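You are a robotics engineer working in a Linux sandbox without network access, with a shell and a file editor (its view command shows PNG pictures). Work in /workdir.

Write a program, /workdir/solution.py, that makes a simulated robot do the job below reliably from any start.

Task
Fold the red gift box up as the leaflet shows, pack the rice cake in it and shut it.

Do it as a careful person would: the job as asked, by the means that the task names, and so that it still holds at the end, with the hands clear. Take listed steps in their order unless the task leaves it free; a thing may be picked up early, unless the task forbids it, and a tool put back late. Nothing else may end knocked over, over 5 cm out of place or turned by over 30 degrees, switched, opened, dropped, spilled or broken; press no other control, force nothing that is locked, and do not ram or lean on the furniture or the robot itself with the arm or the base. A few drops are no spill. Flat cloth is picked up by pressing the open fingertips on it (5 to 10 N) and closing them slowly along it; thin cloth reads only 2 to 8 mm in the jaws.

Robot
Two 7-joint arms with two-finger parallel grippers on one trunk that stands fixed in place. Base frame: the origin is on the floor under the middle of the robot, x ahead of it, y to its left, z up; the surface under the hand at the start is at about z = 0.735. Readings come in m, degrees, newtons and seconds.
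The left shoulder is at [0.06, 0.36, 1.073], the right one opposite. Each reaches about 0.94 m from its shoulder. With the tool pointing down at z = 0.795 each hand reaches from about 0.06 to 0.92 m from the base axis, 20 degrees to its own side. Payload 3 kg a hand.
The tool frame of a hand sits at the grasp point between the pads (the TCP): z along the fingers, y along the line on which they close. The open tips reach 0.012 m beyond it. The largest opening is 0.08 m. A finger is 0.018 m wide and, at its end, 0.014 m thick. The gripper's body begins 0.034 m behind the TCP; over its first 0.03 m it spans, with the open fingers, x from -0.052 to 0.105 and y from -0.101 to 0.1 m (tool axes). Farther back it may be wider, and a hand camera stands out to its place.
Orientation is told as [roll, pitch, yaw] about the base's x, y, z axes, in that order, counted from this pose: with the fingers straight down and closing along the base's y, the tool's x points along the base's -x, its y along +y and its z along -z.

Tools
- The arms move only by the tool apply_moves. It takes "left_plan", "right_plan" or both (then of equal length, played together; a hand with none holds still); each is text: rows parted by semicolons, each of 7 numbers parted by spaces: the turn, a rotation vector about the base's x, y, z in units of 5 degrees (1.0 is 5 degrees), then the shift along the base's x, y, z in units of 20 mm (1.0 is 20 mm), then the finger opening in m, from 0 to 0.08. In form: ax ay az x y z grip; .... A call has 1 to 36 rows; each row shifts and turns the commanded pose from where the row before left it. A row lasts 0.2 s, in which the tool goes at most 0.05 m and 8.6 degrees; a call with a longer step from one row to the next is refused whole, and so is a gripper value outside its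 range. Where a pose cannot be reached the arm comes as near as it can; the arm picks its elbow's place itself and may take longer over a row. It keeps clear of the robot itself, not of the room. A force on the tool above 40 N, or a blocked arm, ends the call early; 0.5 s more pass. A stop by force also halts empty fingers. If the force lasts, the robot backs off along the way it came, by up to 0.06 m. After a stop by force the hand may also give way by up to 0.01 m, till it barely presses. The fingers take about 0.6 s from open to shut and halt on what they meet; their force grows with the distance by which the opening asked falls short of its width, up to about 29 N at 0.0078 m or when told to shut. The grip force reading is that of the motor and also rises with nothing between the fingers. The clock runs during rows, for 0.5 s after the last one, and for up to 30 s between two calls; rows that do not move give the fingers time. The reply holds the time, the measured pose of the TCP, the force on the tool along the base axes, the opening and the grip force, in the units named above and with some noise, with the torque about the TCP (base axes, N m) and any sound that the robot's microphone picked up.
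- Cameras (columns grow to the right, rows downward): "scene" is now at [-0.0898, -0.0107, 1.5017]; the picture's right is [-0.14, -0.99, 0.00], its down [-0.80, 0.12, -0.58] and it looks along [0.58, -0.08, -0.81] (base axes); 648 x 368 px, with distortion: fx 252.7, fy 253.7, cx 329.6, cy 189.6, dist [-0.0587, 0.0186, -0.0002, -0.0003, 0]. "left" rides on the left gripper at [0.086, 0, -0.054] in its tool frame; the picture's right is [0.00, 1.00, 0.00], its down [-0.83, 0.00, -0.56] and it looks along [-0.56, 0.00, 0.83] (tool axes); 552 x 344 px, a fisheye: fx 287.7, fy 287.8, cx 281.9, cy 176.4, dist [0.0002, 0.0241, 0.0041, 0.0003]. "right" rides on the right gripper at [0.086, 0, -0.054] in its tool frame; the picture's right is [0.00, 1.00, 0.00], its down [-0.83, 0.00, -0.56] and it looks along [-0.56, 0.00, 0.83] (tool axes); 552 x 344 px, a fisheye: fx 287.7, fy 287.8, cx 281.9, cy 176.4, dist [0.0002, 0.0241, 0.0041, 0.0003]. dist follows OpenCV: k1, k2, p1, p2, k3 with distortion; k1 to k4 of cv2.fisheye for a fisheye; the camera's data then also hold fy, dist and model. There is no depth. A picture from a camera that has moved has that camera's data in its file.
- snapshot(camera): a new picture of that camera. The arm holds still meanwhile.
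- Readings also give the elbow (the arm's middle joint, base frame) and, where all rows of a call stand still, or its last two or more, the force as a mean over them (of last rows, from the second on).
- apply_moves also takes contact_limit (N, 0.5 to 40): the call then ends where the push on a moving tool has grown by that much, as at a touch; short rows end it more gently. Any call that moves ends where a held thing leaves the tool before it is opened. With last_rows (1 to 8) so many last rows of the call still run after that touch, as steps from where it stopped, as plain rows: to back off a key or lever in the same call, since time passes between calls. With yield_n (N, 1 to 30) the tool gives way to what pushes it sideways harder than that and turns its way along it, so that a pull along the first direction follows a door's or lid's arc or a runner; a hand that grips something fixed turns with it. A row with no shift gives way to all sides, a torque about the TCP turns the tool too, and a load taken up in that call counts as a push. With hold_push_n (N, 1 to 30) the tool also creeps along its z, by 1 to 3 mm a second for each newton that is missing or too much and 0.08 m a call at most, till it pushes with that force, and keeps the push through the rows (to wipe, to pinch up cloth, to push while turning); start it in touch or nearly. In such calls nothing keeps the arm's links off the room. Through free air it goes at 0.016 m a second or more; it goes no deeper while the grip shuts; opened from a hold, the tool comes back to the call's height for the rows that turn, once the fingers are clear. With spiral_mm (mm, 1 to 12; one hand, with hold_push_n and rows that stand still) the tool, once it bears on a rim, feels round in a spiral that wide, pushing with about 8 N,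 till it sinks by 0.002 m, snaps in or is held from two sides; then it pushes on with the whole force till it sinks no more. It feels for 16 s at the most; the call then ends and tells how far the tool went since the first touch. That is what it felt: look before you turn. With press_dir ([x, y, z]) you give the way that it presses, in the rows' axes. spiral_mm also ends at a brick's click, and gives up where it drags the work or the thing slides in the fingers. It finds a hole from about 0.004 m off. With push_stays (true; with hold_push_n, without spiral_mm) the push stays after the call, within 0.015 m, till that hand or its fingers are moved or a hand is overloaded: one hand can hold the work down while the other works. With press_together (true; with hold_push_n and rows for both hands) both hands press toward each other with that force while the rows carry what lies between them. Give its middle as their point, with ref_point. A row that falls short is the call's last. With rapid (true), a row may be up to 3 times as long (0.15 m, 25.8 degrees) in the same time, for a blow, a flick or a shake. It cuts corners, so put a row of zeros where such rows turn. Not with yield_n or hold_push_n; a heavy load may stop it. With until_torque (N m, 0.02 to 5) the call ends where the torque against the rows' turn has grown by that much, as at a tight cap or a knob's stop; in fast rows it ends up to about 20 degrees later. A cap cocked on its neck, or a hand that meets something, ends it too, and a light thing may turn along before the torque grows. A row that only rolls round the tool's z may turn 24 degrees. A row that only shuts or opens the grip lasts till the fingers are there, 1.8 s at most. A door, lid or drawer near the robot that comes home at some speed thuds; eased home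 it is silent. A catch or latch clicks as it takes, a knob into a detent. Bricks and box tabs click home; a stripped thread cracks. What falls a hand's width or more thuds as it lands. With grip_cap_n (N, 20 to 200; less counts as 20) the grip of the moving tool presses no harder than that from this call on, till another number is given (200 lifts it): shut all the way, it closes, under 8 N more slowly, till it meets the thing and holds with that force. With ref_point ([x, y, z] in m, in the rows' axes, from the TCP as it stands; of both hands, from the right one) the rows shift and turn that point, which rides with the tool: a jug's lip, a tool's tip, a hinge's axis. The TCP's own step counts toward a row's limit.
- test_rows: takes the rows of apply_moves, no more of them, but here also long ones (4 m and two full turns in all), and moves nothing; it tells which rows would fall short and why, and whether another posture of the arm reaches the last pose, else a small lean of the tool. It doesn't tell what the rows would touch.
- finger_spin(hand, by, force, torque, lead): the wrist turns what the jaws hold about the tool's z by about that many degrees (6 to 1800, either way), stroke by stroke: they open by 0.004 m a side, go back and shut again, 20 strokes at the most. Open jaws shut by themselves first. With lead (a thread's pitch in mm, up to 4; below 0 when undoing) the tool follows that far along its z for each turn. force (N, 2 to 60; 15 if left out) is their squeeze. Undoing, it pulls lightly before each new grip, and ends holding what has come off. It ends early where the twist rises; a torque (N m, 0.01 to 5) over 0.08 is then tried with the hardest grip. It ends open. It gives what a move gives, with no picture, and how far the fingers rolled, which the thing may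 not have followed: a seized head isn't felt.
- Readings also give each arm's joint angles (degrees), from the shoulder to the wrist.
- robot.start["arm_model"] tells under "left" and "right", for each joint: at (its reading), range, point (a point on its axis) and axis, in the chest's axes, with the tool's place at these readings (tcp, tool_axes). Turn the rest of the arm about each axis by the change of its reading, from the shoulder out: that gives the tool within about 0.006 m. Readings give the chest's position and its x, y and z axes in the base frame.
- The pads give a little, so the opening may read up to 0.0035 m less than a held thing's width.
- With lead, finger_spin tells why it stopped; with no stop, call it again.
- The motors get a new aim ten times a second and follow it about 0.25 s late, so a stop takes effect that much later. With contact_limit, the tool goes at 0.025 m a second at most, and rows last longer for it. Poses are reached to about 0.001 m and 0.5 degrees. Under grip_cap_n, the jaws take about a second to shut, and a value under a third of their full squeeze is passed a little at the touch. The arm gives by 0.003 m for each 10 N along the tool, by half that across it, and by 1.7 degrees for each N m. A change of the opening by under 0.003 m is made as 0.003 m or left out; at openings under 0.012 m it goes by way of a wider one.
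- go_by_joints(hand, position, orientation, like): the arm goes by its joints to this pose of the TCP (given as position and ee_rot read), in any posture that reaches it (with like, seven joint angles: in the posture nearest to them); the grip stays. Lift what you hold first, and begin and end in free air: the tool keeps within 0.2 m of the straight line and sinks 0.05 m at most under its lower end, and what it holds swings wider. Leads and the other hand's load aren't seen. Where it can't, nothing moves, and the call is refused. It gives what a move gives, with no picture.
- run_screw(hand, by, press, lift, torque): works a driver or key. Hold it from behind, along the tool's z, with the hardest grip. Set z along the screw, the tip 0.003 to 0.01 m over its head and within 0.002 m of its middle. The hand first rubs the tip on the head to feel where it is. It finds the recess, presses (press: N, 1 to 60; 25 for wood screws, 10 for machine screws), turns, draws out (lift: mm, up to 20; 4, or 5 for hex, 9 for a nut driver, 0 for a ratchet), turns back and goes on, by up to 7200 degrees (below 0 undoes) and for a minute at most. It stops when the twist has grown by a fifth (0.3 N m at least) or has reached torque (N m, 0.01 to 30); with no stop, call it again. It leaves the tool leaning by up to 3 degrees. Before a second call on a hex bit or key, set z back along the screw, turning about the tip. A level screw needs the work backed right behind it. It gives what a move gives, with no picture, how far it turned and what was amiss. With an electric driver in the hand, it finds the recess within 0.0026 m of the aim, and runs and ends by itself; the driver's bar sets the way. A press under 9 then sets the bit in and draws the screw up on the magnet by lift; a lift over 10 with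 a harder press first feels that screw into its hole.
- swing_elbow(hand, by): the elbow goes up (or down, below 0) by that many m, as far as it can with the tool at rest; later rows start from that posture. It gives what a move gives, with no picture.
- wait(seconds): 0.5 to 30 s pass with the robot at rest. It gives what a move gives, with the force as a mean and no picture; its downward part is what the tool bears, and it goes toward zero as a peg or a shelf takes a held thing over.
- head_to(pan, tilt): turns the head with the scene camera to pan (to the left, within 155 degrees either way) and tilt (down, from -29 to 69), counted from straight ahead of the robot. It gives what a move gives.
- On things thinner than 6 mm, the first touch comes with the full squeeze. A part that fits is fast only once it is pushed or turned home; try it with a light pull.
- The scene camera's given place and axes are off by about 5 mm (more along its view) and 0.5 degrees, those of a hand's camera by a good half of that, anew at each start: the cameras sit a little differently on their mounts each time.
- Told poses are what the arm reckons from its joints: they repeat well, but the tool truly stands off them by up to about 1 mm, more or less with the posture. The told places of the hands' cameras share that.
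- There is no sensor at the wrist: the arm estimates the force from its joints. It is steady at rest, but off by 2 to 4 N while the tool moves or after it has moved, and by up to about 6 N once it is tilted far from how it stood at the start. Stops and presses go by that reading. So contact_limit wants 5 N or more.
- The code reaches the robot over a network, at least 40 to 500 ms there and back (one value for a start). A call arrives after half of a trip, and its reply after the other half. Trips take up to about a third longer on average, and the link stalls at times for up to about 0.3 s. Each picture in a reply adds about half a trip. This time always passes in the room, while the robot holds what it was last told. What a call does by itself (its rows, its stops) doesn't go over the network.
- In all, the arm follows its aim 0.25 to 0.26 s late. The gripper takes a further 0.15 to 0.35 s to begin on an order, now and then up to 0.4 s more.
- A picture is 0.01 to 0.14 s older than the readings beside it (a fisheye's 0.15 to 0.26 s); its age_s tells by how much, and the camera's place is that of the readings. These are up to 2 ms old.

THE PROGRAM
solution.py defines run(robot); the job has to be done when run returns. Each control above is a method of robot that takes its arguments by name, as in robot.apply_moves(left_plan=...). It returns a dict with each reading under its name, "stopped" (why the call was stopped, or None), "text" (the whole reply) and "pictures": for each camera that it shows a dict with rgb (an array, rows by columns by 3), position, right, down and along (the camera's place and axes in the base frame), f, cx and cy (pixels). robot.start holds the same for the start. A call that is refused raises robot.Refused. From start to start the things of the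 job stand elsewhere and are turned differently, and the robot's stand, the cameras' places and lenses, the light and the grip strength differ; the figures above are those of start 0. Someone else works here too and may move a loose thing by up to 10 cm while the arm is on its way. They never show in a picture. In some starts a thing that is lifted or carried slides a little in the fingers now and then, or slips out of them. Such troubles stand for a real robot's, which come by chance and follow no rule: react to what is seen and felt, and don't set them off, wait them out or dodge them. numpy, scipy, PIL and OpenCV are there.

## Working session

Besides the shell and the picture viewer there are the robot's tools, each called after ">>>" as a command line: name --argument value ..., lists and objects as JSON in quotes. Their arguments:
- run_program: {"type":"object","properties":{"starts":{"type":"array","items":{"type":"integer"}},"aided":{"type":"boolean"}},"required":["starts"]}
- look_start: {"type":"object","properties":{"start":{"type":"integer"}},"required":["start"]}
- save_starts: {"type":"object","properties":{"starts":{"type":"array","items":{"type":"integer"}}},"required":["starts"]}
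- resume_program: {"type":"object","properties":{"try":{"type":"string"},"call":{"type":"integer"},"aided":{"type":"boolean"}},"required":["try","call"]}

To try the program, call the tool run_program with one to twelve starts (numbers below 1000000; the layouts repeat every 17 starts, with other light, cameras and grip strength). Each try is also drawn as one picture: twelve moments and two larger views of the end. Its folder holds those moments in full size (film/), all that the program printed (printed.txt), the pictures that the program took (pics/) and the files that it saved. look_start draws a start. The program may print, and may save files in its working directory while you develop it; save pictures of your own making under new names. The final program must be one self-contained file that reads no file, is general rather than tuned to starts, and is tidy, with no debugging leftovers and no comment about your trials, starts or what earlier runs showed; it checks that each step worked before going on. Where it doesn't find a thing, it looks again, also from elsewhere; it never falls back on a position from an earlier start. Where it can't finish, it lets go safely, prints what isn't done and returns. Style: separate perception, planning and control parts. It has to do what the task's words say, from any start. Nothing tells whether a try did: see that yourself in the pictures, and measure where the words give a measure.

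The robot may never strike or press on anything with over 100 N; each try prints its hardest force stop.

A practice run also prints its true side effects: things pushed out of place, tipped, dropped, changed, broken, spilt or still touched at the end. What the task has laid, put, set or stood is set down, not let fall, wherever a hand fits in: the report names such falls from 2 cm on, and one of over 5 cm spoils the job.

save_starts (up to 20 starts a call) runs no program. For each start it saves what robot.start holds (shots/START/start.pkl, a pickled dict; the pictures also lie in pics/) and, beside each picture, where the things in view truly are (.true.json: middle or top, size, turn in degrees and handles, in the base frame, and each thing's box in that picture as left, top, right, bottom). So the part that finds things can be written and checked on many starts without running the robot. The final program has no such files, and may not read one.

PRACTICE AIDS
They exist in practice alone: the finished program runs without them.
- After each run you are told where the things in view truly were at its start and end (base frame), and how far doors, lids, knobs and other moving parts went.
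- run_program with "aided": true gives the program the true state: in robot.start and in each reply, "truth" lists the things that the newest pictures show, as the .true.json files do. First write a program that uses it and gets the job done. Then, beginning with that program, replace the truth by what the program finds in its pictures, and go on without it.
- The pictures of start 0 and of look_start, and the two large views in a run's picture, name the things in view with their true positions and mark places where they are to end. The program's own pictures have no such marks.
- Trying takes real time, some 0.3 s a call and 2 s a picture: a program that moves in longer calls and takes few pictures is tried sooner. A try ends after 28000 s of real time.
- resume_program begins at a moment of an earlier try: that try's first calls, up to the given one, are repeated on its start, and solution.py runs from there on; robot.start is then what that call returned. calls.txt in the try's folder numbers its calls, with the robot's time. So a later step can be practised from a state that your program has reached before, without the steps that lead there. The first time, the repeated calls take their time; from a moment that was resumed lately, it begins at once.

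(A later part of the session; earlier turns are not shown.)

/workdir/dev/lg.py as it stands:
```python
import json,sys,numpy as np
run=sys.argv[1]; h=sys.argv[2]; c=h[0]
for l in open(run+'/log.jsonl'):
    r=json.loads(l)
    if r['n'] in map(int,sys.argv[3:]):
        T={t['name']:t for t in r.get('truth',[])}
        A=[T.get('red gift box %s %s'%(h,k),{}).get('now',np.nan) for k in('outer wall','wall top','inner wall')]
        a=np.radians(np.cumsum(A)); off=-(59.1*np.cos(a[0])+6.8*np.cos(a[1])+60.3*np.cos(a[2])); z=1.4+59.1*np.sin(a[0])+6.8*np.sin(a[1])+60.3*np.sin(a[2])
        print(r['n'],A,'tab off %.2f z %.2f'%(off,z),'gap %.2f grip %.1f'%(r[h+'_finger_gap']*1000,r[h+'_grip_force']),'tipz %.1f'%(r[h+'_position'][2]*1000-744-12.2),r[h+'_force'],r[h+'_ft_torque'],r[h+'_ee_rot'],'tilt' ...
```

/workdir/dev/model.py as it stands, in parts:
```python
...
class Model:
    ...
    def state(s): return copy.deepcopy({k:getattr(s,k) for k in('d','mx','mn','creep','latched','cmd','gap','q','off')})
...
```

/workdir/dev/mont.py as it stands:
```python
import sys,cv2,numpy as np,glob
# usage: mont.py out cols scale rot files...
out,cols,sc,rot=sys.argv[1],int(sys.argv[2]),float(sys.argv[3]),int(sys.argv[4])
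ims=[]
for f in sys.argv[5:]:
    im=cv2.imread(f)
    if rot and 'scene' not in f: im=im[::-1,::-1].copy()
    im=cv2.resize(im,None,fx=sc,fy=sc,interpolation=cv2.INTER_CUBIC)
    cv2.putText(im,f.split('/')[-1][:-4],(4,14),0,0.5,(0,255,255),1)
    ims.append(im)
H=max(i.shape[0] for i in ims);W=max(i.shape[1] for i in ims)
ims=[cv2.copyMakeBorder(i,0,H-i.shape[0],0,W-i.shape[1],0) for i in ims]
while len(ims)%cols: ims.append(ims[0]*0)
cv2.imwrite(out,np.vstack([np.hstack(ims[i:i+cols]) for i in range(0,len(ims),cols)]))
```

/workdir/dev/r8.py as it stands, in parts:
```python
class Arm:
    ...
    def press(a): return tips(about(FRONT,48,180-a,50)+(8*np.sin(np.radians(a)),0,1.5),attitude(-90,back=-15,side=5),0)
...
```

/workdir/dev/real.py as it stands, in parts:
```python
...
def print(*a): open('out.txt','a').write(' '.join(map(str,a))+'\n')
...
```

```bash
cd /workdir; for s in 8 16; do echo == $s; sed -n '/swing_lid/,$p' runs/035_start$s/out.txt | sed 's/ HOP//g; s/the force on the tool passed its limit//; s/(the readings.*//' | cut -c1-190; done; for s in 1 5 10; do echo == $s;  sed -n '/swing_lid/,/lift_bar/p' runs/035_start$s/out.txt | sed 's/ HOP//g; s/the force on the tool passed its limit//; s/(the readings.*//' | cut -c1-190; done
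```

```text
== 8
52 swing_lid.0 t=126 d[-4.  1.] y0 t1 | F=58 B=80 Lid=4 | l[1. 1. 1.] g44 r[3. 0. 1.] g3 
57 bar_side.7 t=137 d[15.  1.] y-2 t0 | F=86 B=89 Lid=-2 lfe=90 lbe=90 lo=90 lt=91 ro=13 | l[-5.  9. 16.] g0 r[ 6. -4. -1.] g3 
60 let_go_lid.1 t=140 d[ 0. -2.] y0 t0 | F=86 B=83 | l[-3.  4. 15.] g0 r[2. 0. 2.] g40 
62 roll_side.4 t=145 d[10. 20.] y1 t0 | F=84 B=82 lo=89 lt=89 li=6 ro=27 | l[-1.  1.  3.] g10 r[1. 1. 2.] g64  TROUBLE stopped in row 17 (left hand):  at 40 N 
== 16
51 swing_lid.0 t=117 d[-4.  1.] y0 t0 | F=57 B=81 Lid=4 | l[1. 1. 1.] g44 r[ 3. -1.  2.] g3 
56 bar_side.7 t=127 d[15.  1.] y-3 t0 | F=84 B=88 Lid=-0 lfe=91 lbe=91 lo=90 lt=90 rbe=75 ro=23 | l[-3. 10. 18.] g0 r[ 4. -3.  1.] g3 
59 let_go_lid.1 t=130 d[ 0. -1.] y0 t0 | F=84 B=87 | l[-2.  7. 18.] g0 r[-1. -1.  2.] g40 
61 roll_side.4 t=139 d[ 2. -1.] y1 t0 | F=83 B=83 rfe=89 rbe=89 ro=90 rt=91 ri=49 | l[-0.  3. 15.] g0 r[0. 2. 3.] g48 
64 seat_side.0 t=141 d[ 0. -1.] y0 t0 | F=83 B=83 ri=72 | l[-0.  3. 15.] g0 r[-3.  5.  1.] g24 
65 seat_side.1 t=143 d[ 1. -2.] y1 t0 | F=83 B=83 lfe=89 lbe=89 lo=89 rt=70 ri=104 | l[ 0.  3. 15.] g0 r[-2. -3.  7.] g13 
66 seat_side.2 t=144 d[ 1. -2.] y1 t0 | F=83 B=83 ri=107 | l[ 0.  2. 15.] g0 r[-2. -3. 13.] g12 
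67 latch_side.0 t=146 d[ 1. -2.] y1 t0 | F=83 B=83 ri=111 | l[-0.  4. 15.] g0 r[-2. -4. 11.] g9 
68 latch_side.1 t=146 d[ 1. -2.] y1 t0 | F=83 B=83 | l[ 1.  4. 15.] g0 r[-4. -6. 18.] g9 
69 latch_side.2 t=148 d[ 1. -2.] y1 t0 | F=83 B=83 ri=104 | l[ 0.  2. 15.] g0 r[-0.  3.  2.] g14 
70 latch_side.3 t=149 d[ 1. -2.] y1 t0 | F=83 B=83 | l[ 1.  3. 15.] g0 r[-0.  3.  1.] g14 
71 latch_side.0 t=150 d[ 1. -2.] y1 t0 | F=83 B=83 ri=110 | l[ 1.  3. 15.] g0 r[-2. -3.  6.] g9 
72 latch_side.1 t=151 d[ 1. -2.] y1 t0 | F=83 B=83 | l[ 1.  3. 15.] g0 r[-4. -4. 16.] g9 
73 latch_side.2 t=153 d[ 1. -2.] y1 t0 | F=83 B=83 | l[ 1.  3. 15.] g0 r[-1.  2. -0.] g14 
74 latch_side.3 t=154 d[ 1. -2.] y1 t0 | F=83 B=83 | l[ 1.  2. 15.] g0 r[-1.  3. -0.] g14 
75 latch_side.0 t=155 d[ 1. -2.] y0 t0 | F=83 B=82 lt=88 li=5 | l[-1.  0.  1.] g1 r[ 0. -0. -1.] g9  TROUBLE stopped in row 1 (left hand):  at 40 N 
== 1
54 swing_lid.0 t=124 d[-6.  0.] y0 t1 | F=57 B=80 Lid=4 | l[1. 1. 1.] g44 r[ 3.  2. -1.] g3 
59 bar_side.7 t=134 d[14. -1.] y-2 t0 | F=84 B=88 Lid=-1 lfe=90 lbe=90 lo=90 lt=90 ro=17 | l[-4.  9. 17.] g0 r[ 5. -3.  0.] g3 
62 let_go_lid.1 t=137 d[0. 0.] y0 t0 | F=84 B=83 | l[-2.  6. 16.] g0 r[ 3. -1.  1.] g40 
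66 roll_side.4 t=147 d[2. 0.] y1 t0 | F=83 B=83 rfe=89 rbe=89 ro=89 rt=92 ri=50 | l[-2.  4. 16.] g0 r[ 1. -0.  3.] g48
69 seat_side.0 t=148 d[ 0. -2.] y0 t0 | F=83 B=83 ri=72 | l[-2.  4. 15.] g0 r[ 2.  0. -0.] g24 
70 seat_side.1 t=150 d[ 0. -2.] y0 t0 | F=83 B=83 ro=90 rt=69 ri=107 | l[-2.  3. 15.] g0 r[ 3. -6.  5.] g12 
71 seat_side.2 t=151 d[ 0. -2.] y0 t0 | F=83 B=83 | l[-2.  3. 15.] g0 r[ 1. -4.  9.] g11 
72 latch_side.0 t=153 d[ 0. -1.] y0 t0 | F=83 B=83 lbe=93 rt=71 ri=109 | l[-2.  4. 14.] g0 r[ 1. -5.  7.] g9 
73 latch_side.1 t=154 d[ 0. -1.] y0 t0 | F=83 B=83 | l[-2.  4. 14.] g0 r[ 1. -7. 14.] g9 
74 latch_side.2 t=155 d[ 0. -1.] y0 t0 | F=83 B=83 | l[-2.  4. 14.] g0 r[ 3. -1.  0.] g14 
75 latch_side.3 t=156 d[ 0. -1.] y0 t0 | F=83 B=83 | l[-2.  4. 14.] g0 r[ 3. -1.  0.] g14 
76 latch_side.0 t=157 d[0. 0.] y0 t0 | F=83 B=83 | l[-2.  4. 14.] g0 r[ 4. -3.  6.] g9 
77 latch_side.1 t=158 d[0. 0.] y0 t0 | F=83 B=83 | l[-2.  4. 15.] g0 r[ 2. -5. 17.] g9 
78 latch_side.2 t=160 d[0. 0.] y0 t0 | F=83 B=83 | l[-2.  4. 15.] g0 r[ 2. -0.  0.] g14 
79 latch_side.3 t=161 d[0. 0.] y0 t0 | F=83 B=83 | l[-3.  4. 15.] g0 r[ 2. -0. -0.] g14 
80 latch_side.0 t=162 d[0. 0.] y0 t0 | F=83 B=83 | l[-2.  4. 15.] g0 r[ 1. -4.  7.] g9 
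81 latch_side.1 t=163 d[0. 0.] y0 t0 | F=83 B=83 | l[-2.  4. 14.] g0 r[-0. -7. 20.] g9 
82 latch_side.2 t=165 d[0. 0.] y0 t0 | F=83 B=83 | l[-3.  4. 15.] g0 r[ 2. -1.  1.] g14 
83 latch_side.3 t=166 d[0. 0.] y0 t0 | F=83 B=83 | l[-3.  4. 15.] g0 r[ 2. -1.  1.] g14 
84 clamp_side.1 t=168 d[1. 0.] y0 t0 | F=83 B=83 lfe=92 rt=69 ri=112 | l[-3.  4. 15.] g0 r[ 1. -0.  1.] g9 
85 leave_side.2 t=172 d[1. 0.] y0 t0 | F=83 B=83 lfe=90 rfe=79 rt=50 ri=65 | l[-3.  4. 17.] g0 r[ 0. -1.  1.] g40 
87 take_lid.2 t=179 d[-1. -1.] y0 t0 | F=83 B=83 rbe=78 ro=46 | l[-4.  4. 16.] g0 r[ 3. -1.  1.] g3 
88 lift_bar.1 t=181 d[-4. -0.] y0 t0 | F=83 B=80 Lid=3 lfe=68 lo=48 lt=53 rfe=71 rbe=75 | l[-1.  1.  1.] g0 r[3. 1. 1.] g3 
== 5
48 swing_lid.0 t=110 d[-6.  1.] y0 t1 | F=57 B=80 Lid=4 ro=34 | l[-0.  0. -1.] g44 r[-1.  1.  1.] g3 
53 bar_side.7 t=120 d[15. -0.] y-2 t0 | F=84 B=88 Lid=-2 lfe=90 lbe=90 lo=90 lt=90 ro=14 | l[-4.  9. 16.] g0 r[ 1. -2. -0.] g3 
56 let_go_lid.1 t=122 d[ 0. -1.] y0 t0 | F=84 B=83 | l[-1.  6. 14.] g0 r[-2.  2.  1.] g40 
58 roll_side.4 t=130 d[ 2. -1.] y1 t0 | F=84 B=83 rfe=72 ro=28 rt=24 | l[-1. -0. 14.] g0 r[-1. -0.  0.] g48 
61 seat_side.0 t=132 d[0. 0.] y0 t0 | F=84 B=83 rfe=76 ro=25 rt=22 | l[-1.  1. 15.] g0 r[-2. -0.  0.] g24 
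62 seat_side.1 t=133 d[0. 0.] y0 t0 | F=84 B=83 rfe=85 | l[-1.  1. 15.] g0 r[-2. -1. -0.] g11 
63 seat_side.2 t=134 d[0. 0.] y0 t0 | F=84 B=83 rfe=83 ro=23 | l[-1.  1. 15.] g0 r[-2.  0.  1.] g11 
64 latch_side.0 t=135 d[0. 0.] y0 t0 | F=84 B=83 rfe=87 | l[-1.  1. 14.] g0 r[-2. -0.  1.] g6 
65 latch_side.1 t=136 d[0. 0.] y0 t0 | F=84 B=83 | l[-1.  1. 14.] g0 r[-0. -0.  1.] g6 
66 latch_side.2 t=137 d[0. 0.] y0 t0 | F=84 B=83 rfe=82 | l[-1.  1. 14.] g0 r[-0. -0.  1.] g14 
67 latch_side.3 t=138 d[0. 0.] y0 t0 | F=84 B=83 | l[-1.  1. 14.] g0 r[ 0. -0.  1.] g14 
68 latch_side.0 t=139 d[0. 0.] y0 t0 | F=84 B=83 rfe=87 | l[-1.  0. 14.] g0 r[-2. -1. -1.] g6 
69 latch_side.1 t=140 d[0. 0.] y0 t0 | F=84 B=83 | l[-1.  1. 14.] g0 r[-2. -0. -0.] g6 
70 latch_side.2 t=141 d[0. 0.] y0 t0 | F=84 B=83 rfe=82 | l[-1.  0. 14.] g0 r[-2. -0. -0.] g14 
71 latch_side.3 t=142 d[0. 0.] y0 t0 | F=84 B=83 | l[-1.  0. 14.] g0 r[-2. -0. -0.] g14 
72 latch_side.0 t=143 d[0. 0.] y0 t0 | F=84 B=83 rfe=87 | l[-1.  0. 14.] g0 r[-1.  0.  0.] g6 
73 latch_side.1 t=144 d[0. 0.] y0 t0 | F=84 B=83 | l[-0.  0. 14.] g0 r[-1. -2. -0.] g6 
74 latch_side.2 t=146 d[0. 0.] y0 t0 | F=84 B=83 rfe=82 | l[-1.  0. 14.] g0 r[-1. -1. -0.] g14 
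75 latch_side.3 t=146 d[0. 0.] y0 t0 | F=84 B=83 | l[-1.  0. 14.] g0 r[-1. -1. -0.] g14 
76 clamp_side.1 t=148 d[ 0. -1.] y0 t0 | F=84 B=83 rfe=90 ro=25 | l[-1. -1. 14.] g0 r[-1.  3. -2.] g3 
77 leave_side.2 t=152 d[ 0. -1.] y0 t0 | F=84 B=83 rfe=71 ro=28 | l[ 0. -1. 15.] g0 r[-2.  1.  0.] g40 
79 take_lid.2 t=159 d[0. 0.] y0 t0 | F=84 B=83 | l[-0. -1. 14.] g0 r[-2.  1. -1.] g3 
80 lift_bar.1 t=161 d[-3. -0.] y0 t0 | F=84 B=80 Lid=2 lfe=65 lo=48 lt=53 | l[-1.  0.  0.] g0 r[-1.  1. -2.] g3 
== 10
55 swing_lid.0 t=139 d[-12.  -2.] y0 t1 | F=60 B=72 Lid=13 | l[-0.  0. -0.] g44 r[-1. -0. -1.] g3 
60 bar_side.7 t=150 d[17.  4.] y-2 t0 | F=82 B=82 Lid=5 lfe=90 lbe=91 lo=91 lt=88 li=4 ro=33 | l[-2.  8. 19.] g0 r[ 4. -3.  0.] g3 
63 let_go_lid.1 t=154 d[ 0. -2.] y0 t0 | F=82 B=82 Lid=7 | l[-0.  4. 18.] g0 r[-1.  0.  0.] g40 
67 roll_side.4 t=166 d[ 1. -2.] y0 t0 | F=82 B=82 rfe=89 rbe=89 ro=88 rt=91 ri=49 | l[ 0.  1. 17.] g0 r[-4.  1. -0.] g48
70 seat_side.0 t=170 d[ 0. -1.] y0 t0 | F=82 B=82 lt=89 ri=74 | l[ 2. -1. 16.] g0 r[-4.  3. -2.] g25 
71 seat_side.1 t=171 d[ 0. -3.] y0 t0 | F=82 B=82 ro=90 rt=72 ri=100 | l[ 2. -2. 16.] g0 r[-2. -5. -0.] g15 
72 seat_side.2 t=173 d[ 0. -3.] y0 t0 | F=82 B=82 ri=103 | l[ 2. -2. 16.] g0 r[-0. -2. 14.] g13 
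73 latch_side.0 t=175 d[ 0. -2.] y0 t0 | F=82 B=82 rt=77 | l[ 2. -1. 16.] g0 r[-3. -6. 11.] g10 
74 latch_side.1 t=176 d[ 0. -2.] y0 t0 | F=82 B=82 rt=80 ri=100 | l[ 1. -1. 16.] g0 r[-1. -7. 15.] g10 heard: click
75 latch_side.2 t=178 d[ 0. -2.] y0 t0 | F=87 B=87 lt=92 li=2 | l[ 1. -2. 15.] g0 r[-2.  1. -1.] g15 
76 latch_side.3 t=179 d[ 0. -2.] y0 t0 | F=87 B=87 | l[ 1. -2. 15.] g0 r[-2.  0. -1.] g15 
77 clamp_side.1 t=181 d[ 0. -1.] y0 t0 | F=87 B=87 lt=95 | l[ 1. -1. 15.] g0 r[-1. -4.  1.] g10 
78 leave_side.2 t=185 d[ 0. -1.] y0 t0 | F=87 B=87 | l[ 1.  2. 16.] g0 r[-1.  0.  0.] g40 
80 take_lid.2 t=192 d[0. 0.] y0 t0 | F=88 B=87 Lid=1 | l[ 2. -1. 15.] g0 r[ 1. -2.  2.] g3 
81 lift_bar.1 t=195 d[-7. -1.] y0 t4 | F=88 B=87 Lid=5 lfe=83 lo=46 lt=56 | l[ 1. -2. -1.] g0 r[ 0. -1.  0.] g3 
```

```bash
cd /workdir; sed -n '/lift_bar/,$p' runs/035_start10/out.txt | sed 's/ HOP//g; s/the force on the tool passed its limit//; s/(the readings.*//' | grep -v "latch_side\|seat_side" | cut -c1-170 | head -32; for x in "3 right 67 68 69 70 71 72 73 74" "3 left 89 90 91 92 93 94 95" "1 right 70 71 72 73 74 75 76 77 78 81 84" "16 right 65 66 67 68 69 70 71 72 73 74 75" "10 right 71 72 73 74 75"; do echo == $x; python3 dev/lg.py runs/035_start$x | cut -c1-130; done
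```

```text
81 lift_bar.1 t=195 d[-7. -1.] y0 t4 | F=88 B=87 Lid=5 lfe=83 lo=46 lt=56 | l[ 1. -2. -1.] g0 r[ 0. -1.  0.] g3 
84 roll_side.4 t=204 d[5. 2.] y0 t0 | F=88 B=87 Lid=1 lfe=89 lo=88 lt=98 li=41 | l[ 1. -2.  0.] g48 r[-0.  1.  0.] g3 
102 clamp_side.1 t=231 d[0. 0.] y0 t2 | F=89 B=87 lt=83 li=98 | l[-1.  0. -0.] g9 r[ 1. -1.  1.] g3 heard: click
106 let_go_lid.1 t=235 d[1. 0.] y0 t2 | F=89 B=89 Lid=6 | l[ 0.  1. -0.] g9 r[-1. -1.  1.] g40 
107 push_lid_back.3 t=241 d[1. 0.] y1 t3 | F=89 B=87 Lid=-99 T=-2 | l[-0.  1.  1.] g9 r[-2. -1.  2.] g0 
108 push_lid_back.5 t=246 d[ 0. -1.] y0 t2 | F=89 B=89 Lid=-53 | l[-0.  1. -0.] g9 r[-2. -2. -2.] g40 
109 leave_side.2 t=251 d[ 0. -1.] y0 t0 | F=89 B=89 | l[ 2. -2. -0.] g40 r[-1. -1. -0.] g40 
112 take_cake.5 t=260 d[ 242. -165.] y75 t0 | F=89 B=89 | l[ 1.  2. -3.] g36 r[ 1. -1.  0.] g40 
114 lay_cake.2 t=264 d[0. 0.] y0 t0 | F=89 B=89 | l[ 2. -0. -3.] g36 r[-0. -2.  1.] g40 
115 lay_cake.3 t=266 d[-0.  1.] y0 t0 | F=88 B=88 | l[ 1. -1. -1.] g46 r[-0. -2.  1.] g40 
116 lay_cake.4 t=268 d[-0.  1.] y0 t0 | F=89 B=89 Lid=-52 | l[ 1. -1.  0.] g48 r[ 1. -2. -0.] g40 
117 park.0 t=270 d[-0.  1.] y0 t0 | F=89 B=89 | l[ 2. -1. -1.] g40 r[-0. -1. -0.] g40 
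123 take_open_lid.2 t=283 d[0. 0.] y0 t1 | F=89 B=89 | l[ 1. -2. -2.] g40 r[-2. -1.  0.] g3
124 set_lid.0 t=286 d[2. 0.] y0 t2 | F=89 B=91 Lid=23 | l[ 2. -1. -2.] g40 r[ 3.  0. -1.] g3 
125 set_lid.1 t=287 d[3. 0.] y0 t2 | F=89 B=91 Lid=-0 | l[ 2. -2. -1.] g40 r[-1. -1. -2.] g3 
131 fold_wing.5 t=302 d[-5. -3.] y1 t1 | F=89 B=90 Lid=2 | l[ 2. -1. -2.] g60 r[ 1. -1. -2.] g3 left hand out of reach, approached as far as the arm can: row 1
134 fold_tuck.3 t=311 d[-4. -1.] y1 t1 | F=89 B=90 T=132 | l[-0. -2.  4.] g76 r[-0.  0. -3.] g3
135 fold_tuck.4 t=313 d[-2. -1.] y0 t1 | F=89 B=90 T=68 | l[ 2. -0. -1.] g76 r[-0. -2.  0.] g3 
140 take_side_wall.2 t=323 d[-1. -1.] y0 t1 | F=89 B=90 lo=90 | l[0. 2. 1.] g10 r[-0. -4. -1.] g3
142 let_go_lid.1 t=327 d[-1. -1.] y0 t0 | F=89 B=90 | l[ 1. -0.  0.] g10 r[ 0. -0. -1.] g40
146 fold_wing.3 t=339 d[1. 1.] y1 t0 | F=89 B=91 rw=144 rt=86 ri=93 | l[2. 1. 1.] g10 r[-1. -1.  1.] g60 
147 fold_wing.5 t=341 d[1. 0.] y1 t0 | F=89 B=90 Lid=-3 rw=74 | l[ 2. -0.  1.] g10 r[-0.  2.  2.] g60 
150 park.0 t=344 d[0. 0.] y0 t0 | F=89 B=90 | l[ 1. -0.  1.] g10 r[-2. -0. -1.] g40 
151 leave_side.2 t=348 d[0. 0.] y0 t0 | F=89 B=90 | l[ 0.  0. -3.] g40 r[-1.  0.  0.] g40 
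156 take_wings.2 t=358 d[-1.  3.] y0 t0 | F=89 B=90 Lid=1 rw=106 | l[-0. -1. -2.] g35 r[-2. -0. -1.] g35
157 wings_in.0 t=360 d[-2.  4.] y-1 t0 | F=89 B=91 Lid=29 lw=-5 rw=101 | l[1. 2. 2.] g35 r[0. 0. 0.] g35 
159 wings_in.0 t=362 d[-1.  4.] y-3 t0 | F=89 B=91 Lid=58 lw=-13 lt=85 li=94 | l[0. 0. 5.] g36 r[-1. -2. -0.] g35 
161 crease_lid.0 t=366 d[-12.  24.] y-9 t0 | F=89 B=90 Lid=68 lw=-15 lt=94 li=85 rw=88 | l[ 8. -9. 30.] g36 r[-0.  0.  1.] g35 
162 crease_lid.1 t=368 d[-14.  27.] y-10 t0 | F=89 B=91 Lid=24 lw=-1 rw=82 | l[ 1. -1. -3.] g35 r[-2.  0. -0.] g35 
163 crease_lid.2 t=370 d[-14.  27.] y-10 t0 | F=89 B=91 Lid=20 rw=79 | l[ 1. -1. -1.] g35 r[-1.  0.  1.] g35 
169 hold_wall_top.2 t=379 d[6. 5.] y3 t0 | F=89 B=90 Lid=28 T=112 rw=83 rt=94 ri=86 | l[ 1. -1. -1.] g35 r[-4. -4. 18.] g40 right hand out of reach, approached as far as 
172 take_ridge.1 t=386 d[6. 5.] y3 t0 | F=89 B=89 Lid=30 | l[ 1. -1. -1.] g56 r[-4. -5. 17.] g40 
== 3 right 67 68 69 70 71 72 73 74
67 [90.4, 69.5, 107.6] tab off 9.43 z 2.59 gap 11.00 grip 5.2 tipz 22.1 [0.1, -4.7, 2.1] [-0.05, 0.12, 0.01] [0.1, 0.0, -2.1] tilt
68 [90.0, 70.1, 107.8] tab off 8.60 z 2.56 gap 11.00 grip 4.3 tipz 17.6 [0.6, -2.4, 6.6] [-0.17, 0.02, 0.12] [0.0, -0.1, -2.0] til
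69 [90.4, 71.9, 108.2] tab off 6.36 z 2.27 gap 9.30 grip 21.8 tipz 17.6 [1.2, -4.3, 5.4] [-0.02, -0.04, 0.11] [-0.2, 0.0, -1.9] ti
70 [90.4, 72.0, 108.1] tab off 6.37 z 2.26 gap 9.30 grip 21.1 tipz 17.6 [-3.2, -4.9, 12.3] [-0.06, -0.39, 0.03] [-0.3, 0.0, -1.9] 
71 [89.7, 72.9, 106.1] tab off 7.55 z 2.25 gap 14.20 grip 0.0 tipz 17.8 [0.4, 0.1, -2.9] [-0.07, -0.08, -0.02] [-0.2, 0.0, -2.0] t
72 [89.7, 73.1, 105.9] tab off 7.55 z 2.23 gap 14.20 grip 0.1 tipz 17.8 [0.3, 0.0, -2.7] [-0.08, -0.08, -0.04] [-0.2, 0.0, -2.0] t
73 [90.0, 82.0, 98.5] tab off 6.21 z 1.15 gap 9.30 grip 23.8 tipz 16.5 [-1.2, -1.8, -0.1] [-0.18, -0.36, 0.1] [0.1, 0.0, -1.9] til
74 [90.1, 82.0, 98.5] tab off 6.21 z 1.14 gap 9.30 grip 23.8 tipz 16.5 [-3.0, -2.8, 17.5] [-0.26, 0.02, 0.09] [0.1, 0.0, -1.9] til
== 3 left 89 90 91 92 93 94 95
89 [89.8, 70.3, 107.8] tab off 8.40 z 2.55 gap 10.70 grip 3.9 tipz 22.3 [-1.6, 0.6, -2.2] [-0.03, 0.05, -0.07] [-0.2, -0.1, -2.1] 
90 [89.8, 70.4, 107.9] tab off 8.19 z 2.54 gap 10.70 grip 4.0 tipz 18.4 [-1.6, -1.1, 3.7] [0.01, 0.03, 0.18] [-0.3, -0.2, -2.1] ti
91 [89.9, 72.7, 107.5] tab off 6.28 z 2.23 gap 9.30 grip 21.0 tipz 18.4 [-0.7, -0.6, 4.9] [0.11, -0.04, 0.04] [-0.2, -0.4, -2.4] t
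92 [89.9, 72.7, 107.5] tab off 6.28 z 2.23 gap 9.30 grip 21.3 tipz 18.4 [-3.2, 0.9, 9.7] [0.12, -0.03, 0.03] [-0.3, -0.4, -2.4] ti
93 [89.7, 76.1, 103.0] tab off 7.55 z 1.88 gap 14.20 grip 0.2 tipz 18.3 [-1.1, -0.6, -1.0] [-0.05, -0.01, 0.16] [-0.2, -0.4, -2.5]
94 [89.7, 76.6, 102.5] tab off 7.56 z 1.82 gap 14.20 grip 0.0 tipz 18.4 [-1.1, -0.6, -0.9] [-0.05, -0.01, 0.14] [-0.2, -0.4, -2.5]
95 [89.6, 82.1, 98.3] tab off 6.32 z 1.18 gap 9.30 grip 23.6 tipz 17.3 [-1.1, 0.4, 3.9] [-0.19, 0.08, 0.09] [-0.3, 0.0, -2.0] tilt
== 1 right 70 71 72 73 74 75 76 77 78 81 84
70 [90.4, 69.4, 107.2] tab off 9.95 z 2.63 gap 11.50 grip 5.7 tipz 23.0 [2.3, -5.8, 5.2] [-0.05, 0.36, -0.08] [0.0, -0.1, -6.0] ti
71 [90.1, 70.0, 107.6] tab off 8.92 z 2.56 gap 11.30 grip 4.7 tipz 17.9 [0.7, -4.3, 8.7] [0.12, 0.26, 0.14] [0.0, -0.2, -6.0] tilt
72 [90.3, 71.1, 109.0] tab off 6.33 z 2.37 gap 9.10 grip 25.3 tipz 17.8 [0.8, -5.5, 6.9] [-0.06, 0.11, 0.16] [-0.2, -0.3, -6.0] ti
73 [90.4, 71.2, 109.0] tab off 6.23 z 2.35 gap 9.40 grip 24.7 tipz 17.8 [0.2, -6.9, 13.9] [-0.05, 0.48, 0.26] [-0.2, -0.2, -6.0] t
74 [89.8, 69.7, 108.8] tab off 7.95 z 2.61 gap 14.20 grip 0.0 tipz 17.9 [2.9, -1.2, 0.1] [0.15, 0.37, 0.17] [-0.1, -0.2, -6.0] til
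75 [89.8, 69.7, 108.8] tab off 7.95 z 2.61 gap 14.20 grip 0.1 tipz 17.9 [3.0, -1.3, 0.5] [0.15, 0.38, 0.15] [-0.1, -0.2, -6.0] til
76 [90.1, 70.4, 109.7] tab off 6.30 z 2.47 gap 9.10 grip 27.8 tipz 17.9 [3.6, -3.1, 5.7] [-0.1, 0.48, 0.1] [-0.1, -0.3, -6.1] tilt
77 [90.3, 70.2, 109.9] tab off 6.30 z 2.47 gap 9.10 grip 27.1 tipz 17.9 [1.3, -5.2, 16.7] [-0.24, 0.3, 0.11] [-0.1, -0.2, -6.1] ti
78 [89.8, 69.7, 109.0] tab off 7.74 z 2.60 gap 14.20 grip 0.0 tipz 17.9 [1.9, -0.5, 0.0] [0.03, 0.3, 0.13] [0.0, -0.2, -6.1] tilt 
81 [90.3, 71.1, 109.1] tab off 6.23 z 2.37 gap 9.10 grip 27.0 tipz 17.7 [-1.0, -6.5, 20.2] [-0.08, 0.22, 0.2] [-0.3, -0.3, -6.1] t
84 [90.0, 68.6, 111.5] tab off 6.23 z 2.68 gap 9.10 grip 41.5 tipz 18.9 [1.3, -0.6, 0.6] [0.01, 0.17, 0.1] [0.1, 0.1, -6.1] tilt 0
== 16 right 65 66 67 68 69 70 71 72 73 74 75
65 [90.4, 70.0, 104.4] tab off 12.28 z 2.73 gap 12.70 grip 9.4 tipz 23.1 [-2.2, -2.6, 6.6] [-0.17, 0.02, 0.08] [0.1, -0.2, -2.1] t
66 [90.4, 69.5, 106.7] tab off 10.37 z 2.64 gap 12.00 grip 6.6 tipz 19.4 [-2.6, -2.9, 12.8] [-0.11, -0.04, 0.08] [-0.1, -0.3, -1.9
67 [90.3, 68.9, 111.1] tab off 6.35 z 2.61 gap 9.30 grip 20.1 tipz 19.2 [-2.4, -4.3, 10.7] [-0.17, 0.02, 0.22] [-0.2, 0.1, -1.7] t
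68 [90.4, 69.0, 111.0] tab off 6.36 z 2.59 gap 9.30 grip 20.0 tipz 19.2 [-4.4, -6.2, 17.8] [-0.14, 0.08, 0.2] [-0.1, 0.0, -1.8] ti
69 [89.5, 71.2, 103.9] tab off 11.58 z 2.71 gap 14.50 grip 0.8 tipz 19.0 [-0.1, 2.7, 1.7] [-0.15, -0.03, -0.06] [0.0, 0.0, -1.7] t
70 [89.5, 71.2, 103.9] tab off 11.58 z 2.71 gap 14.50 grip 0.4 tipz 19.0 [-0.1, 2.7, 1.4] [-0.13, -0.02, -0.07] [0.0, 0.0, -1.7] t
71 [90.3, 70.4, 109.7] tab off 6.31 z 2.45 gap 9.30 grip 18.3 tipz 17.8 [-2.2, -2.8, 6.2] [-0.18, -0.33, 0.06] [-0.1, -0.2, -1.8] 
72 [90.4, 70.7, 109.4] tab off 6.32 z 2.40 gap 9.30 grip 18.5 tipz 17.7 [-4.3, -4.3, 15.8] [-0.19, -0.25, 0.05] [-0.1, -0.3, -1.8]
73 [89.8, 69.7, 108.9] tab off 7.85 z 2.60 gap 14.30 grip 0.1 tipz 17.9 [-0.7, 2.3, -0.2] [-0.17, -0.16, -0.09] [0.0, -0.3, -1.6] 
74 [89.8, 69.7, 108.9] tab off 7.85 z 2.60 gap 14.30 grip 0.1 tipz 17.9 [-0.7, 2.6, -0.2] [-0.21, -0.15, -0.08] [0.0, -0.3, -1.6] 
75 [90.0, 71.4, 108.7] tab off 6.34 z 2.37 gap 9.30 grip 18.8 tipz 17.8 [0.1, -0.2, -1.1] [0.09, -0.13, -0.14] [-0.1, -0.1, -1.8] 
== 10 right 71 72 73 74 75
71 [90.4, 72.1, 99.6] tab off 15.19 z 2.82 gap 14.60 grip 12.7 tipz 23.2 [-2.4, -5.4, -0.3] [0.2, 0.05, 0.19] [0.2, 0.0, -0.8] til
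72 [90.3, 70.8, 102.7] tab off 13.26 z 2.75 gap 13.40 grip 10.4 tipz 22.0 [-0.5, -2.2, 13.9] [0.04, 0.04, 0.07] [0.2, -0.2, -0.8] 
73 [90.4, 77.1, 103.1] tab off 6.42 z 1.67 gap 9.50 grip 11.9 tipz 20.1 [-3.0, -6.0, 11.4] [-0.11, -0.02, 0.19] [-0.3, -0.1, -0.8]
74 [90.4, 79.9, 100.5] tab off 6.27 z 1.35 gap 9.50 grip 12.1 tipz 19.2 [-1.2, -6.6, 15.2] [-0.14, -0.07, 0.15] [-0.3, -0.2, -0.8]
75 [89.6, 79.8, 99.3] tab off 7.64 z 1.46 gap 14.60 grip 0.1 tipz 19.2 [-2.1, 0.6, -1.1] [-0.11, -0.07, 0.11] [-0.2, -0.2, -0.8] t
```

```bash
cd /workdir; cat > dev/sync.py <<'E'
import json,sys,numpy as np
from scipy.spatial.transform import Rotation as R
np.set_printoptions(precision=1,suppress=True)
run=sys.argv[1]; L={r['n']:r for r in map(json.loads,open(run+'/log.jsonl'))}; S={r['n']:r for r in map(json.loads,open(run+'/state.jsonl'))}; was={}
for n,s in S.items():
    if n not in L: continue
    for h in('left','right'):
        d=np.array(L[n][h+'_position'])*1000-s['aim'][h][0]; F=np.array(L[n][h+'_force']); a=np.degrees((R.from_euler('xyz',L[n][h+'_ee_rot'],degrees=True)*R.from_matrix(np.diag([-1,1,-1])@np.array(s['aim'][h][1]).T)).magnitude())
        e=d-F*0.25
        if (np.linalg.norm(e)>float(sys.argv[2]) or a>2) and np.linalg.norm(d-was.get(h,0))>1: print(n,h,d,'%.1f'%a,F); was[h]=d
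E
for s in 10 3; do echo == $s; python3 dev/sync.py runs/035_start$s 2.5 | head -24; done; python3 - <<'E'
import json,glob
for l in open('/workdir/runs/035_start10/log.jsonl'):
    r=json.loads(l)
    if 127<=r['n']<=131: print(r['n'],r['call'],r['left_position'],r['left_ee_rot'],r['left_joint angles'],[t[:200] for t in r['text'].split('\n') if not t.startswith(('left_','right_','chest','head','time')) and 'allow' not in t])
for f in sorted(glob.glob('/workdir/runs/03*/log.jsonl')):
    L=list(map(json.loads,open(f)))
    for a,b in zip(L,L[1:]):
        if b['stopped']:
            o='left' if 'right hand' in b['stopped'] else 'right'
            if abs(a[o+'_force'][2])>8: print(f[14:26],b['n'],b['stopped'][:60],a[o+'_force'],b[o+'_force'])
for s in (1,3,5,8,10,16):
    L=list(map(json.loads,open('/workdir/runs/035_start%d/log.jsonl'%s))); print(s,max(r['left_grip_force'] for r in L),max(r['right_grip_force'] for r in L), [r['left_grip_force'] for r in L if 2<r['left_finger_gap']*1000<3.3][:2])
E
```

```text
== 10
== 3Traceback (most recent call last):
  File "/workdir/dev/sync.py", line 8, in <module>
    d=np.array(L[n][h+'_position'])*1000-s['aim'][h][0]; F=np.array(L[n][h+'_force']); a=np.degrees((R.from_euler('xyz',L[n][h+'_ee_rot'],degrees=True)*R.from_matrix(np.diag([-1,1,-1])@np.array(s['aim'][h][1]).T)).magnitude())
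               ~~~~^^^^^^^^^^^^^^^
KeyError: 'left_position'
Traceback (most recent call last):
  File "/workdir/dev/sync.py", line 8, in <module>
    d=np.array(L[n][h+'_position'])*1000-s['aim'][h][0]; F=np.array(L[n][h+'_force']); a=np.degrees((R.from_euler('xyz',L[n][h+'_ee_rot'],degrees=True)*R.from_matrix(np.diag([-1,1,-1])@np.array(s['aim'][h][1]).T)).magnitude())
               ~~~~^^^^^^^^^^^^^^^
KeyError: 'left_position'
Traceback (most recent call last):
  File "<stdin>", line 4, in <module>
KeyError: 'left_position'
```

```bash
cd /workdir; sed -i "s/if n not in L: continue/if 'left_position' not in L.get(n,{}): continue/" dev/sync.py; for s in 10 3; do echo == $s; python3 dev/sync.py runs/035_start$s 2.5 | head -20; done; python3 - <<'E'
import json,glob
ld=lambda f:[r for r in map(json.loads,open(f)) if 'left_position' in r]
for r in ld('/workdir/runs/035_start10/log.jsonl'):
    if 127<=r['n']<=131: print(r['n'],r['call'],r['left_position'],r['left_ee_rot'],r['left_joint angles'],[t[:200] for t in r['text'].split('\n') if not t.startswith(('left_','right_','chest','head','time')) and 'allow' not in t])
for f in sorted(glob.glob('/workdir/runs/03*/log.jsonl')):
    L=ld(f)
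    for a,b in zip(L,L[1:]):
        if b['stopped']:
            o='left' if 'right hand' in b['stopped'] else 'right'
            if abs(a[o+'_force'][2])>8: print(f[14:26],b['n'],b['stopped'][:60],a[o+'_force'],b[o+'_force'])
for s in (1,3,5,8,10,16):
    L=ld('/workdir/runs/035_start%d/log.jsonl'%s); print(s,max(r['left_grip_force'] for r in L),max(r['right_grip_force'] for r in L), [r['left_grip_force'] for r in L if 2<r['left_finger_gap']*1000<3.3][:2])
print([k for k in json.loads(open('/workdir/runs/035_start10/log.jsonl').readlines()[3])])
E
```

```text
== 10
17 right [0.1 0.1 8.6] 0.0 [-9.3 -3.2 31.6]
18 right [1.5 0.5 8.8] 0.5 [-6.2 -2.2 30. ]
72 right [ 0.4 -0.3  6.5] 0.3 [-0.5 -2.2 13.9]
75 right [-0.1 -1.6  5.7] 0.3 [-2.1  0.6 -1.1]
90 left [-1.8 -1.8  3.2] 0.9 [-1.6 -1.2  6.2]
95 left [-2.1 -1.3  5.4] 0.6 [-3.8 -0.3 12.4]
99 left [-1.9 -0.9  6.5] 0.6 [-1.8  3.1 15.7]
124 right [-2.3 -0.2  1.8] 0.4 [ 2.6  0.1 -0.6]
134 left [-2.2 -2.6  0.9] 0.7 [-0.2 -1.7  3.7]
150 right [-2.6  0.7  1.3] 0.2 [-2.4 -0.3 -0.6]
157 right [-2.1 -0.2  2. ] 0.3 [0.  0.3 0. ]
161 left [ 3.8 -3.3 12.3] 1.6 [ 8.  -9.3 30. ]
176 left [-1.6 -0.2  5.2] 2.2 [ 0.3  3.6 17.3]
178 left [-3.2 -0.1  7.1] 2.7 [-3.8  3.2 19. ]
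180 left [0. 0. 0.] 0.0 [-0.9  6.1 14.5]
180 right [1.4 0.3 3.6] 0.7 [-1.1 -3.7  5.5]
== 3
18 right [ 1.  -0.5  8.6] 0.7 [-3.6 -0.9 27.3]
23 left [-0.5  0.8  6.7] 0.3 [-1.4  3.3 13. ]
26 left [-2.2  0.1  6.5] 0.4 [-3.9  3.6 13.7]
28 right [-0.9 -1.4  1. ] 0.3 [ 1.   2.9 -1.4]
58 left [-0.7  0.3  6.7] 1.3 [-5.   9.3 15. ]
58 right [-0.  -2.7  0.5] 1.1 [ 3.6 -1.  -3.3]
63 left [-0.2 -0.8  6.5] 1.0 [-3.1  2.4 12.3]
67 right [-0.3 -3.8  0.1] 0.1 [ 0.1 -4.7  2.1]
71 right [-0.2 -3.2  4.3] 0.2 [ 0.4  0.1 -2.9]
73 right [-0.2 -2.8  1. ] 0.1 [-1.2 -1.8 -0.1]
75 right [ 0.3 -2.8  4.2] 0.2 [ 0.8  1.2 -2.5]
81 right [-0.5 -2.3 -0.9] 0.2 [-0.6  2.8 -0.8]
92 left [ 0.5 -0.8  4.9] 0.6 [-3.2  0.9  9.7]
120 right [-1.5 -2.1 -0.2] 0.2 [-2.9  2.9 -2. ]
137 right [-1.7 -3.5 -0.2] 0.2 [-1.7  0.   1. ]
142 right [-1.  -2.4 -0. ] 0.3 [ 1.5  1.7 -0.7]
147 right [-2.2 -2.6 -0.1] 0.3 [-0.1 -0.8 -1.6]
150 right [-2.6 -2.7  0.9] 0.5 [1.1 0.2 2.1]
167 right [-1.2 -1.2  4.1] 0.4 [-0.1  4.3 15.6]
168 left [-0.9 -1.4  2.3] 0.2 [-0.1  2.6  3.3]
128 swing_elbow [0.4138, 0.0772, 0.9315] [-9.4, -23.4, -69.1] [-65.7, 61.9, 89.2, 148.7, -67.4, 41.5, 3.9] []
129 apply_moves [0.455, 0.0096, 0.89] [1.2, -52.2, -92.2] [-53.1, 78.5, 69.4, 138.1, -80.1, 16.4, -21.6] []
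130 swing_elbow [0.4553, 0.0094, 0.8908] [1.1, -52.1, -91.9] [-42.0, 49.6, 77.8, 143.3, 45.7, 0.3, -117.6] ['left hand out of reach, approached as far as the arm can: row 1']
131 apply_moves [0.3943, 0.012, 0.8894] [0.9, -52.0, -91.7] [-45.5, 56.1, 83.3, 152.9, 44.1, -10.7, -116.7] []
032_start12/ 62 stopped in row 7 (right hand): the force on the tool passed  [-1.1, 0.2, 16.1] [1.5, -1.6, 2.5]
032_start8/l 48 stopped in row 6 (left hand): the force on the tool passed i [5.4, -2.1, 12.6] [5.1, -2.4, 1.1]
034_start12/ 57 stopped in row 8 (right hand): the force on the tool passed  [0.6, 1.1, 15.2] [0.3, -1.8, 3.1]
035_start10/ 180 stopped in row 6 (left hand): the force on the tool passed i [-2.0, -2.9, 15.4] [-1.1, -3.7, 5.5]
035_start3/l 170 stopped in row 5 (left hand): the held thing left the tool;  [-0.2, 3.8, 15.4] [-0.1, 1.6, 2.7]
1 41.7 41.7 [0.1, 0.0]
3 36.5 36.6 [35.9, 36.1]
5 34.7 34.7 [33.8, 33.5]
8 30.4 30.5 [30.3, 29.7]
10 20.6 20.8 [20.1, 20.6]
16 22.4 22.6 [22.3, 22.1]
['n', 'call', 'stopped', 'text', 'time_s', 'left_position', 'left_ee_rot', 'left_force', 'left_ft_torque', 'left_finger_gap', 'left_grip_force', 'left_joint angles', 'left_elbow', 'right_position', 'right_ee_rot', 'right_force', 'right_ft_torque', 'right_finger_gap', 'right_grip_force', 'right_joint angles', 'right_elbow', "left joints allow a turn about the tool's z of", "right joints allow a turn about the tool's z of", 'chest position', 'chest axes', 'head pan, tilt', 'truth']
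```

```bash
cd /workdir
ls runs/035_start10/pics | grep png | tr '\n' ' '; ls runs/035_start10/film; head -c 600 runs/035_start10/calls.txt; grep -n "snapshot" runs/035_start10/calls.txt | wc -l; sed -n '125,136p' runs/035_start10/calls.txt | cut -c1-100
```

```text
000_left.png 000_right.png 000_scene.png 006_scene.png 007_left.png 008_right.png 010_scene.png 011_left.png 012_right.png 016_left.png 017_right.png 023_left.png 024_right.png 031_right.png 035_left.png 036_right.png 047_right.png 052_left.png 053_right.png 064_left.png 065_right.png 073_scene.png 074_left.png 075_right.png 079_left.png 080_right.png 082_right.png 088_left.png 089_right.png 100_right.png 105_left.png 106_right.png 108_left.png 109_right.png 129_scene.png 130_left.png 131_right.png 137_right.png 138_left.png 141_left.png 146_right.png 147_left.png 155_right.png 156_left.png 167_right.png 168_left.png 174_right.png 175_left.png 180_right.png 181_left.png 184_left.png 185_right.png 191_left.png 197_scene.png 198_left.png 199_right.png 203_left.png 204_right.png 208_left.png 209_right.png 213_left.png 215_scene.png 216_left.png 217_right.png 00_0s.png
01_26s.png
02_50s.png
03_78s.png
04_105s.png
05_139s.png
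06_157s.png
07_195s.png
08_232s.png
09_297s.png
10_354s.png
11_402s.png
1 2.6 s go_by_joints
2 7.2 s go_by_joints
3 8.9 s swing_elbow
4 12.2 s apply_moves
5 12.5 s snapshot
6 13.0 s snapshot
7 13.5 s snapshot
8 16.9 s apply_moves
9 17.2 s snapshot
10 17.8 s snapshot
11 18.3 s snapshot
12 21.1 s apply_moves
13 25.6 s apply_moves
14 25.9 s snapshot
15 26.4 s snapshot
16 35.0 s apply_moves
17 37.5 s apply_moves
18 43.2 s apply_moves
19 43.5 s snapshot
20 44.1 s snapshot
21 47.5 s apply_moves
22 50.1 s apply_moves
23 52.0 s swing_elbow
24 59.0 s apply_moves
25 59.4 s snapshot
26 63.7 s apply_moves
27 65.4 s apply_moves
28 65.7 s snapshot
29 66.2 s snapshot
30 72.3 s a61
125 287.4 s apply_moves
126 287.7 s snapshot
127 288.3 s snapshot
128 290.1 s swing_elbow
129 293.2 s apply_moves
130 296.6 s swing_elbow
131 301.8 s apply_moves
132 304.4 s swing_elbow
133 307.2 s apply_moves
134 311.1 s apply_moves
135 312.7 s apply_moves
136 313.1 s snapshot
```

```bash
cd /workdir; P=runs/035_start10; python3 dev/mont.py dev/a.png 3 1 0 $P/film/09_297s.png $P/pics/155_right.png $P/pics/156_left.png $P/pics/167_right.png $P/pics/168_left.png $P/pics/175_left.png; python3 - <<'E'
import json
for l in open('/workdir/runs/035_start10/log.jsonl'):
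    r=json.loads(l)
    if 124<=r['n']<=137: print(r['n'],[(t['name'][13:],t.get('now'),t['centre']) for t in r['truth'] if 'left lid' in t['name'] or t['name'].endswith('box lid') or t['name']=='red gift box'], r.get('left_force'))
E
```

```text
124 [('', None, [0.412, -0.165, 0.747]), ('lid', 22.6, [0.436, -0.165, 0.848]), ('left lid wing', 0.0, [0.439, -0.057, 0.848])] [2.0, -1.4, -1.5]
125 [('', None, [0.413, -0.165, 0.747]), ('lid', -0.2, [0.454, -0.165, 0.853]), ('left lid wing', 0.0, [0.456, -0.057, 0.852])] [1.7, -1.8, -1.2]
126 [('', None, [0.412, -0.165, 0.747]), ('lid', -0.2, [0.455, -0.166, 0.852]), ('left lid wing', 0.0, [0.457, -0.057, 0.851])] None
127 [('', None, [0.412, -0.165, 0.747]), ('lid', -0.2, [0.455, -0.166, 0.852]), ('left lid wing', 0.0, [0.457, -0.057, 0.851])] None
128 [('', None, [0.412, -0.165, 0.747]), ('lid', -0.1, [0.455, -0.165, 0.852]), ('left lid wing', 0.0, [0.456, -0.057, 0.851])] [2.4, -0.1, -1.2]
129 [('', None, [0.412, -0.165, 0.747]), ('left lid wing', 0.0, [0.456, -0.057, 0.851]), ('lid', -0.1, [0.454, -0.165, 0.852])] [2.5, 0.6, -1.4]
130 [('', None, [0.412, -0.165, 0.747]), ('left lid wing', 0.0, [0.456, -0.057, 0.851]), ('lid', 0.0, [0.454, -0.165, 0.852])] [1.2, -2.0, -2.4]
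131 [('', None, [0.408, -0.168, 0.747]), ('lid', 1.6, [0.453, -0.166, 0.851]), ('left lid wing', -0.4, [0.453, -0.057, 0.849])] [1.7, -0.9, -2.2]
132 [('', None, [0.409, -0.167, 0.747]), ('lid', 1.4, [0.454, -0.166, 0.851]), ('left lid wing', -0.4, [0.454, -0.057, 0.849])] [-0.1, -0.8, -2.7]
133 [('', None, [0.409, -0.167, 0.747]), ('lid', 1.4, [0.454, -0.165, 0.852]), ('left lid wing', -0.4, [0.455, -0.057, 0.849])] [0.7, -0.7, -0.2]
134 [('', None, [0.409, -0.166, 0.747]), ('lid', 2.1, [0.454, -0.165, 0.851]), ('left lid wing', -0.4, [0.454, -0.057, 0.849])] [-0.2, -1.7, 3.7]
135 [('', None, [0.411, -0.166, 0.747]), ('lid', 1.7, [0.455, -0.166, 0.851]), ('left lid wing', -0.4, [0.458, -0.058, 0.849])] [1.5, -0.2, -1.3]
136 [('', None, [0.411, -0.166, 0.747]), ('lid', 1.7, [0.455, -0.166, 0.851]), ('left lid wing', -0.4, [0.458, -0.058, 0.849])] None
137 [('', None, [0.411, -0.166, 0.747]), ('lid', 1.7, [0.455, -0.166, 0.851]), ('left lid wing', -0.4, [0.458, -0.058, 0.849])] None
```

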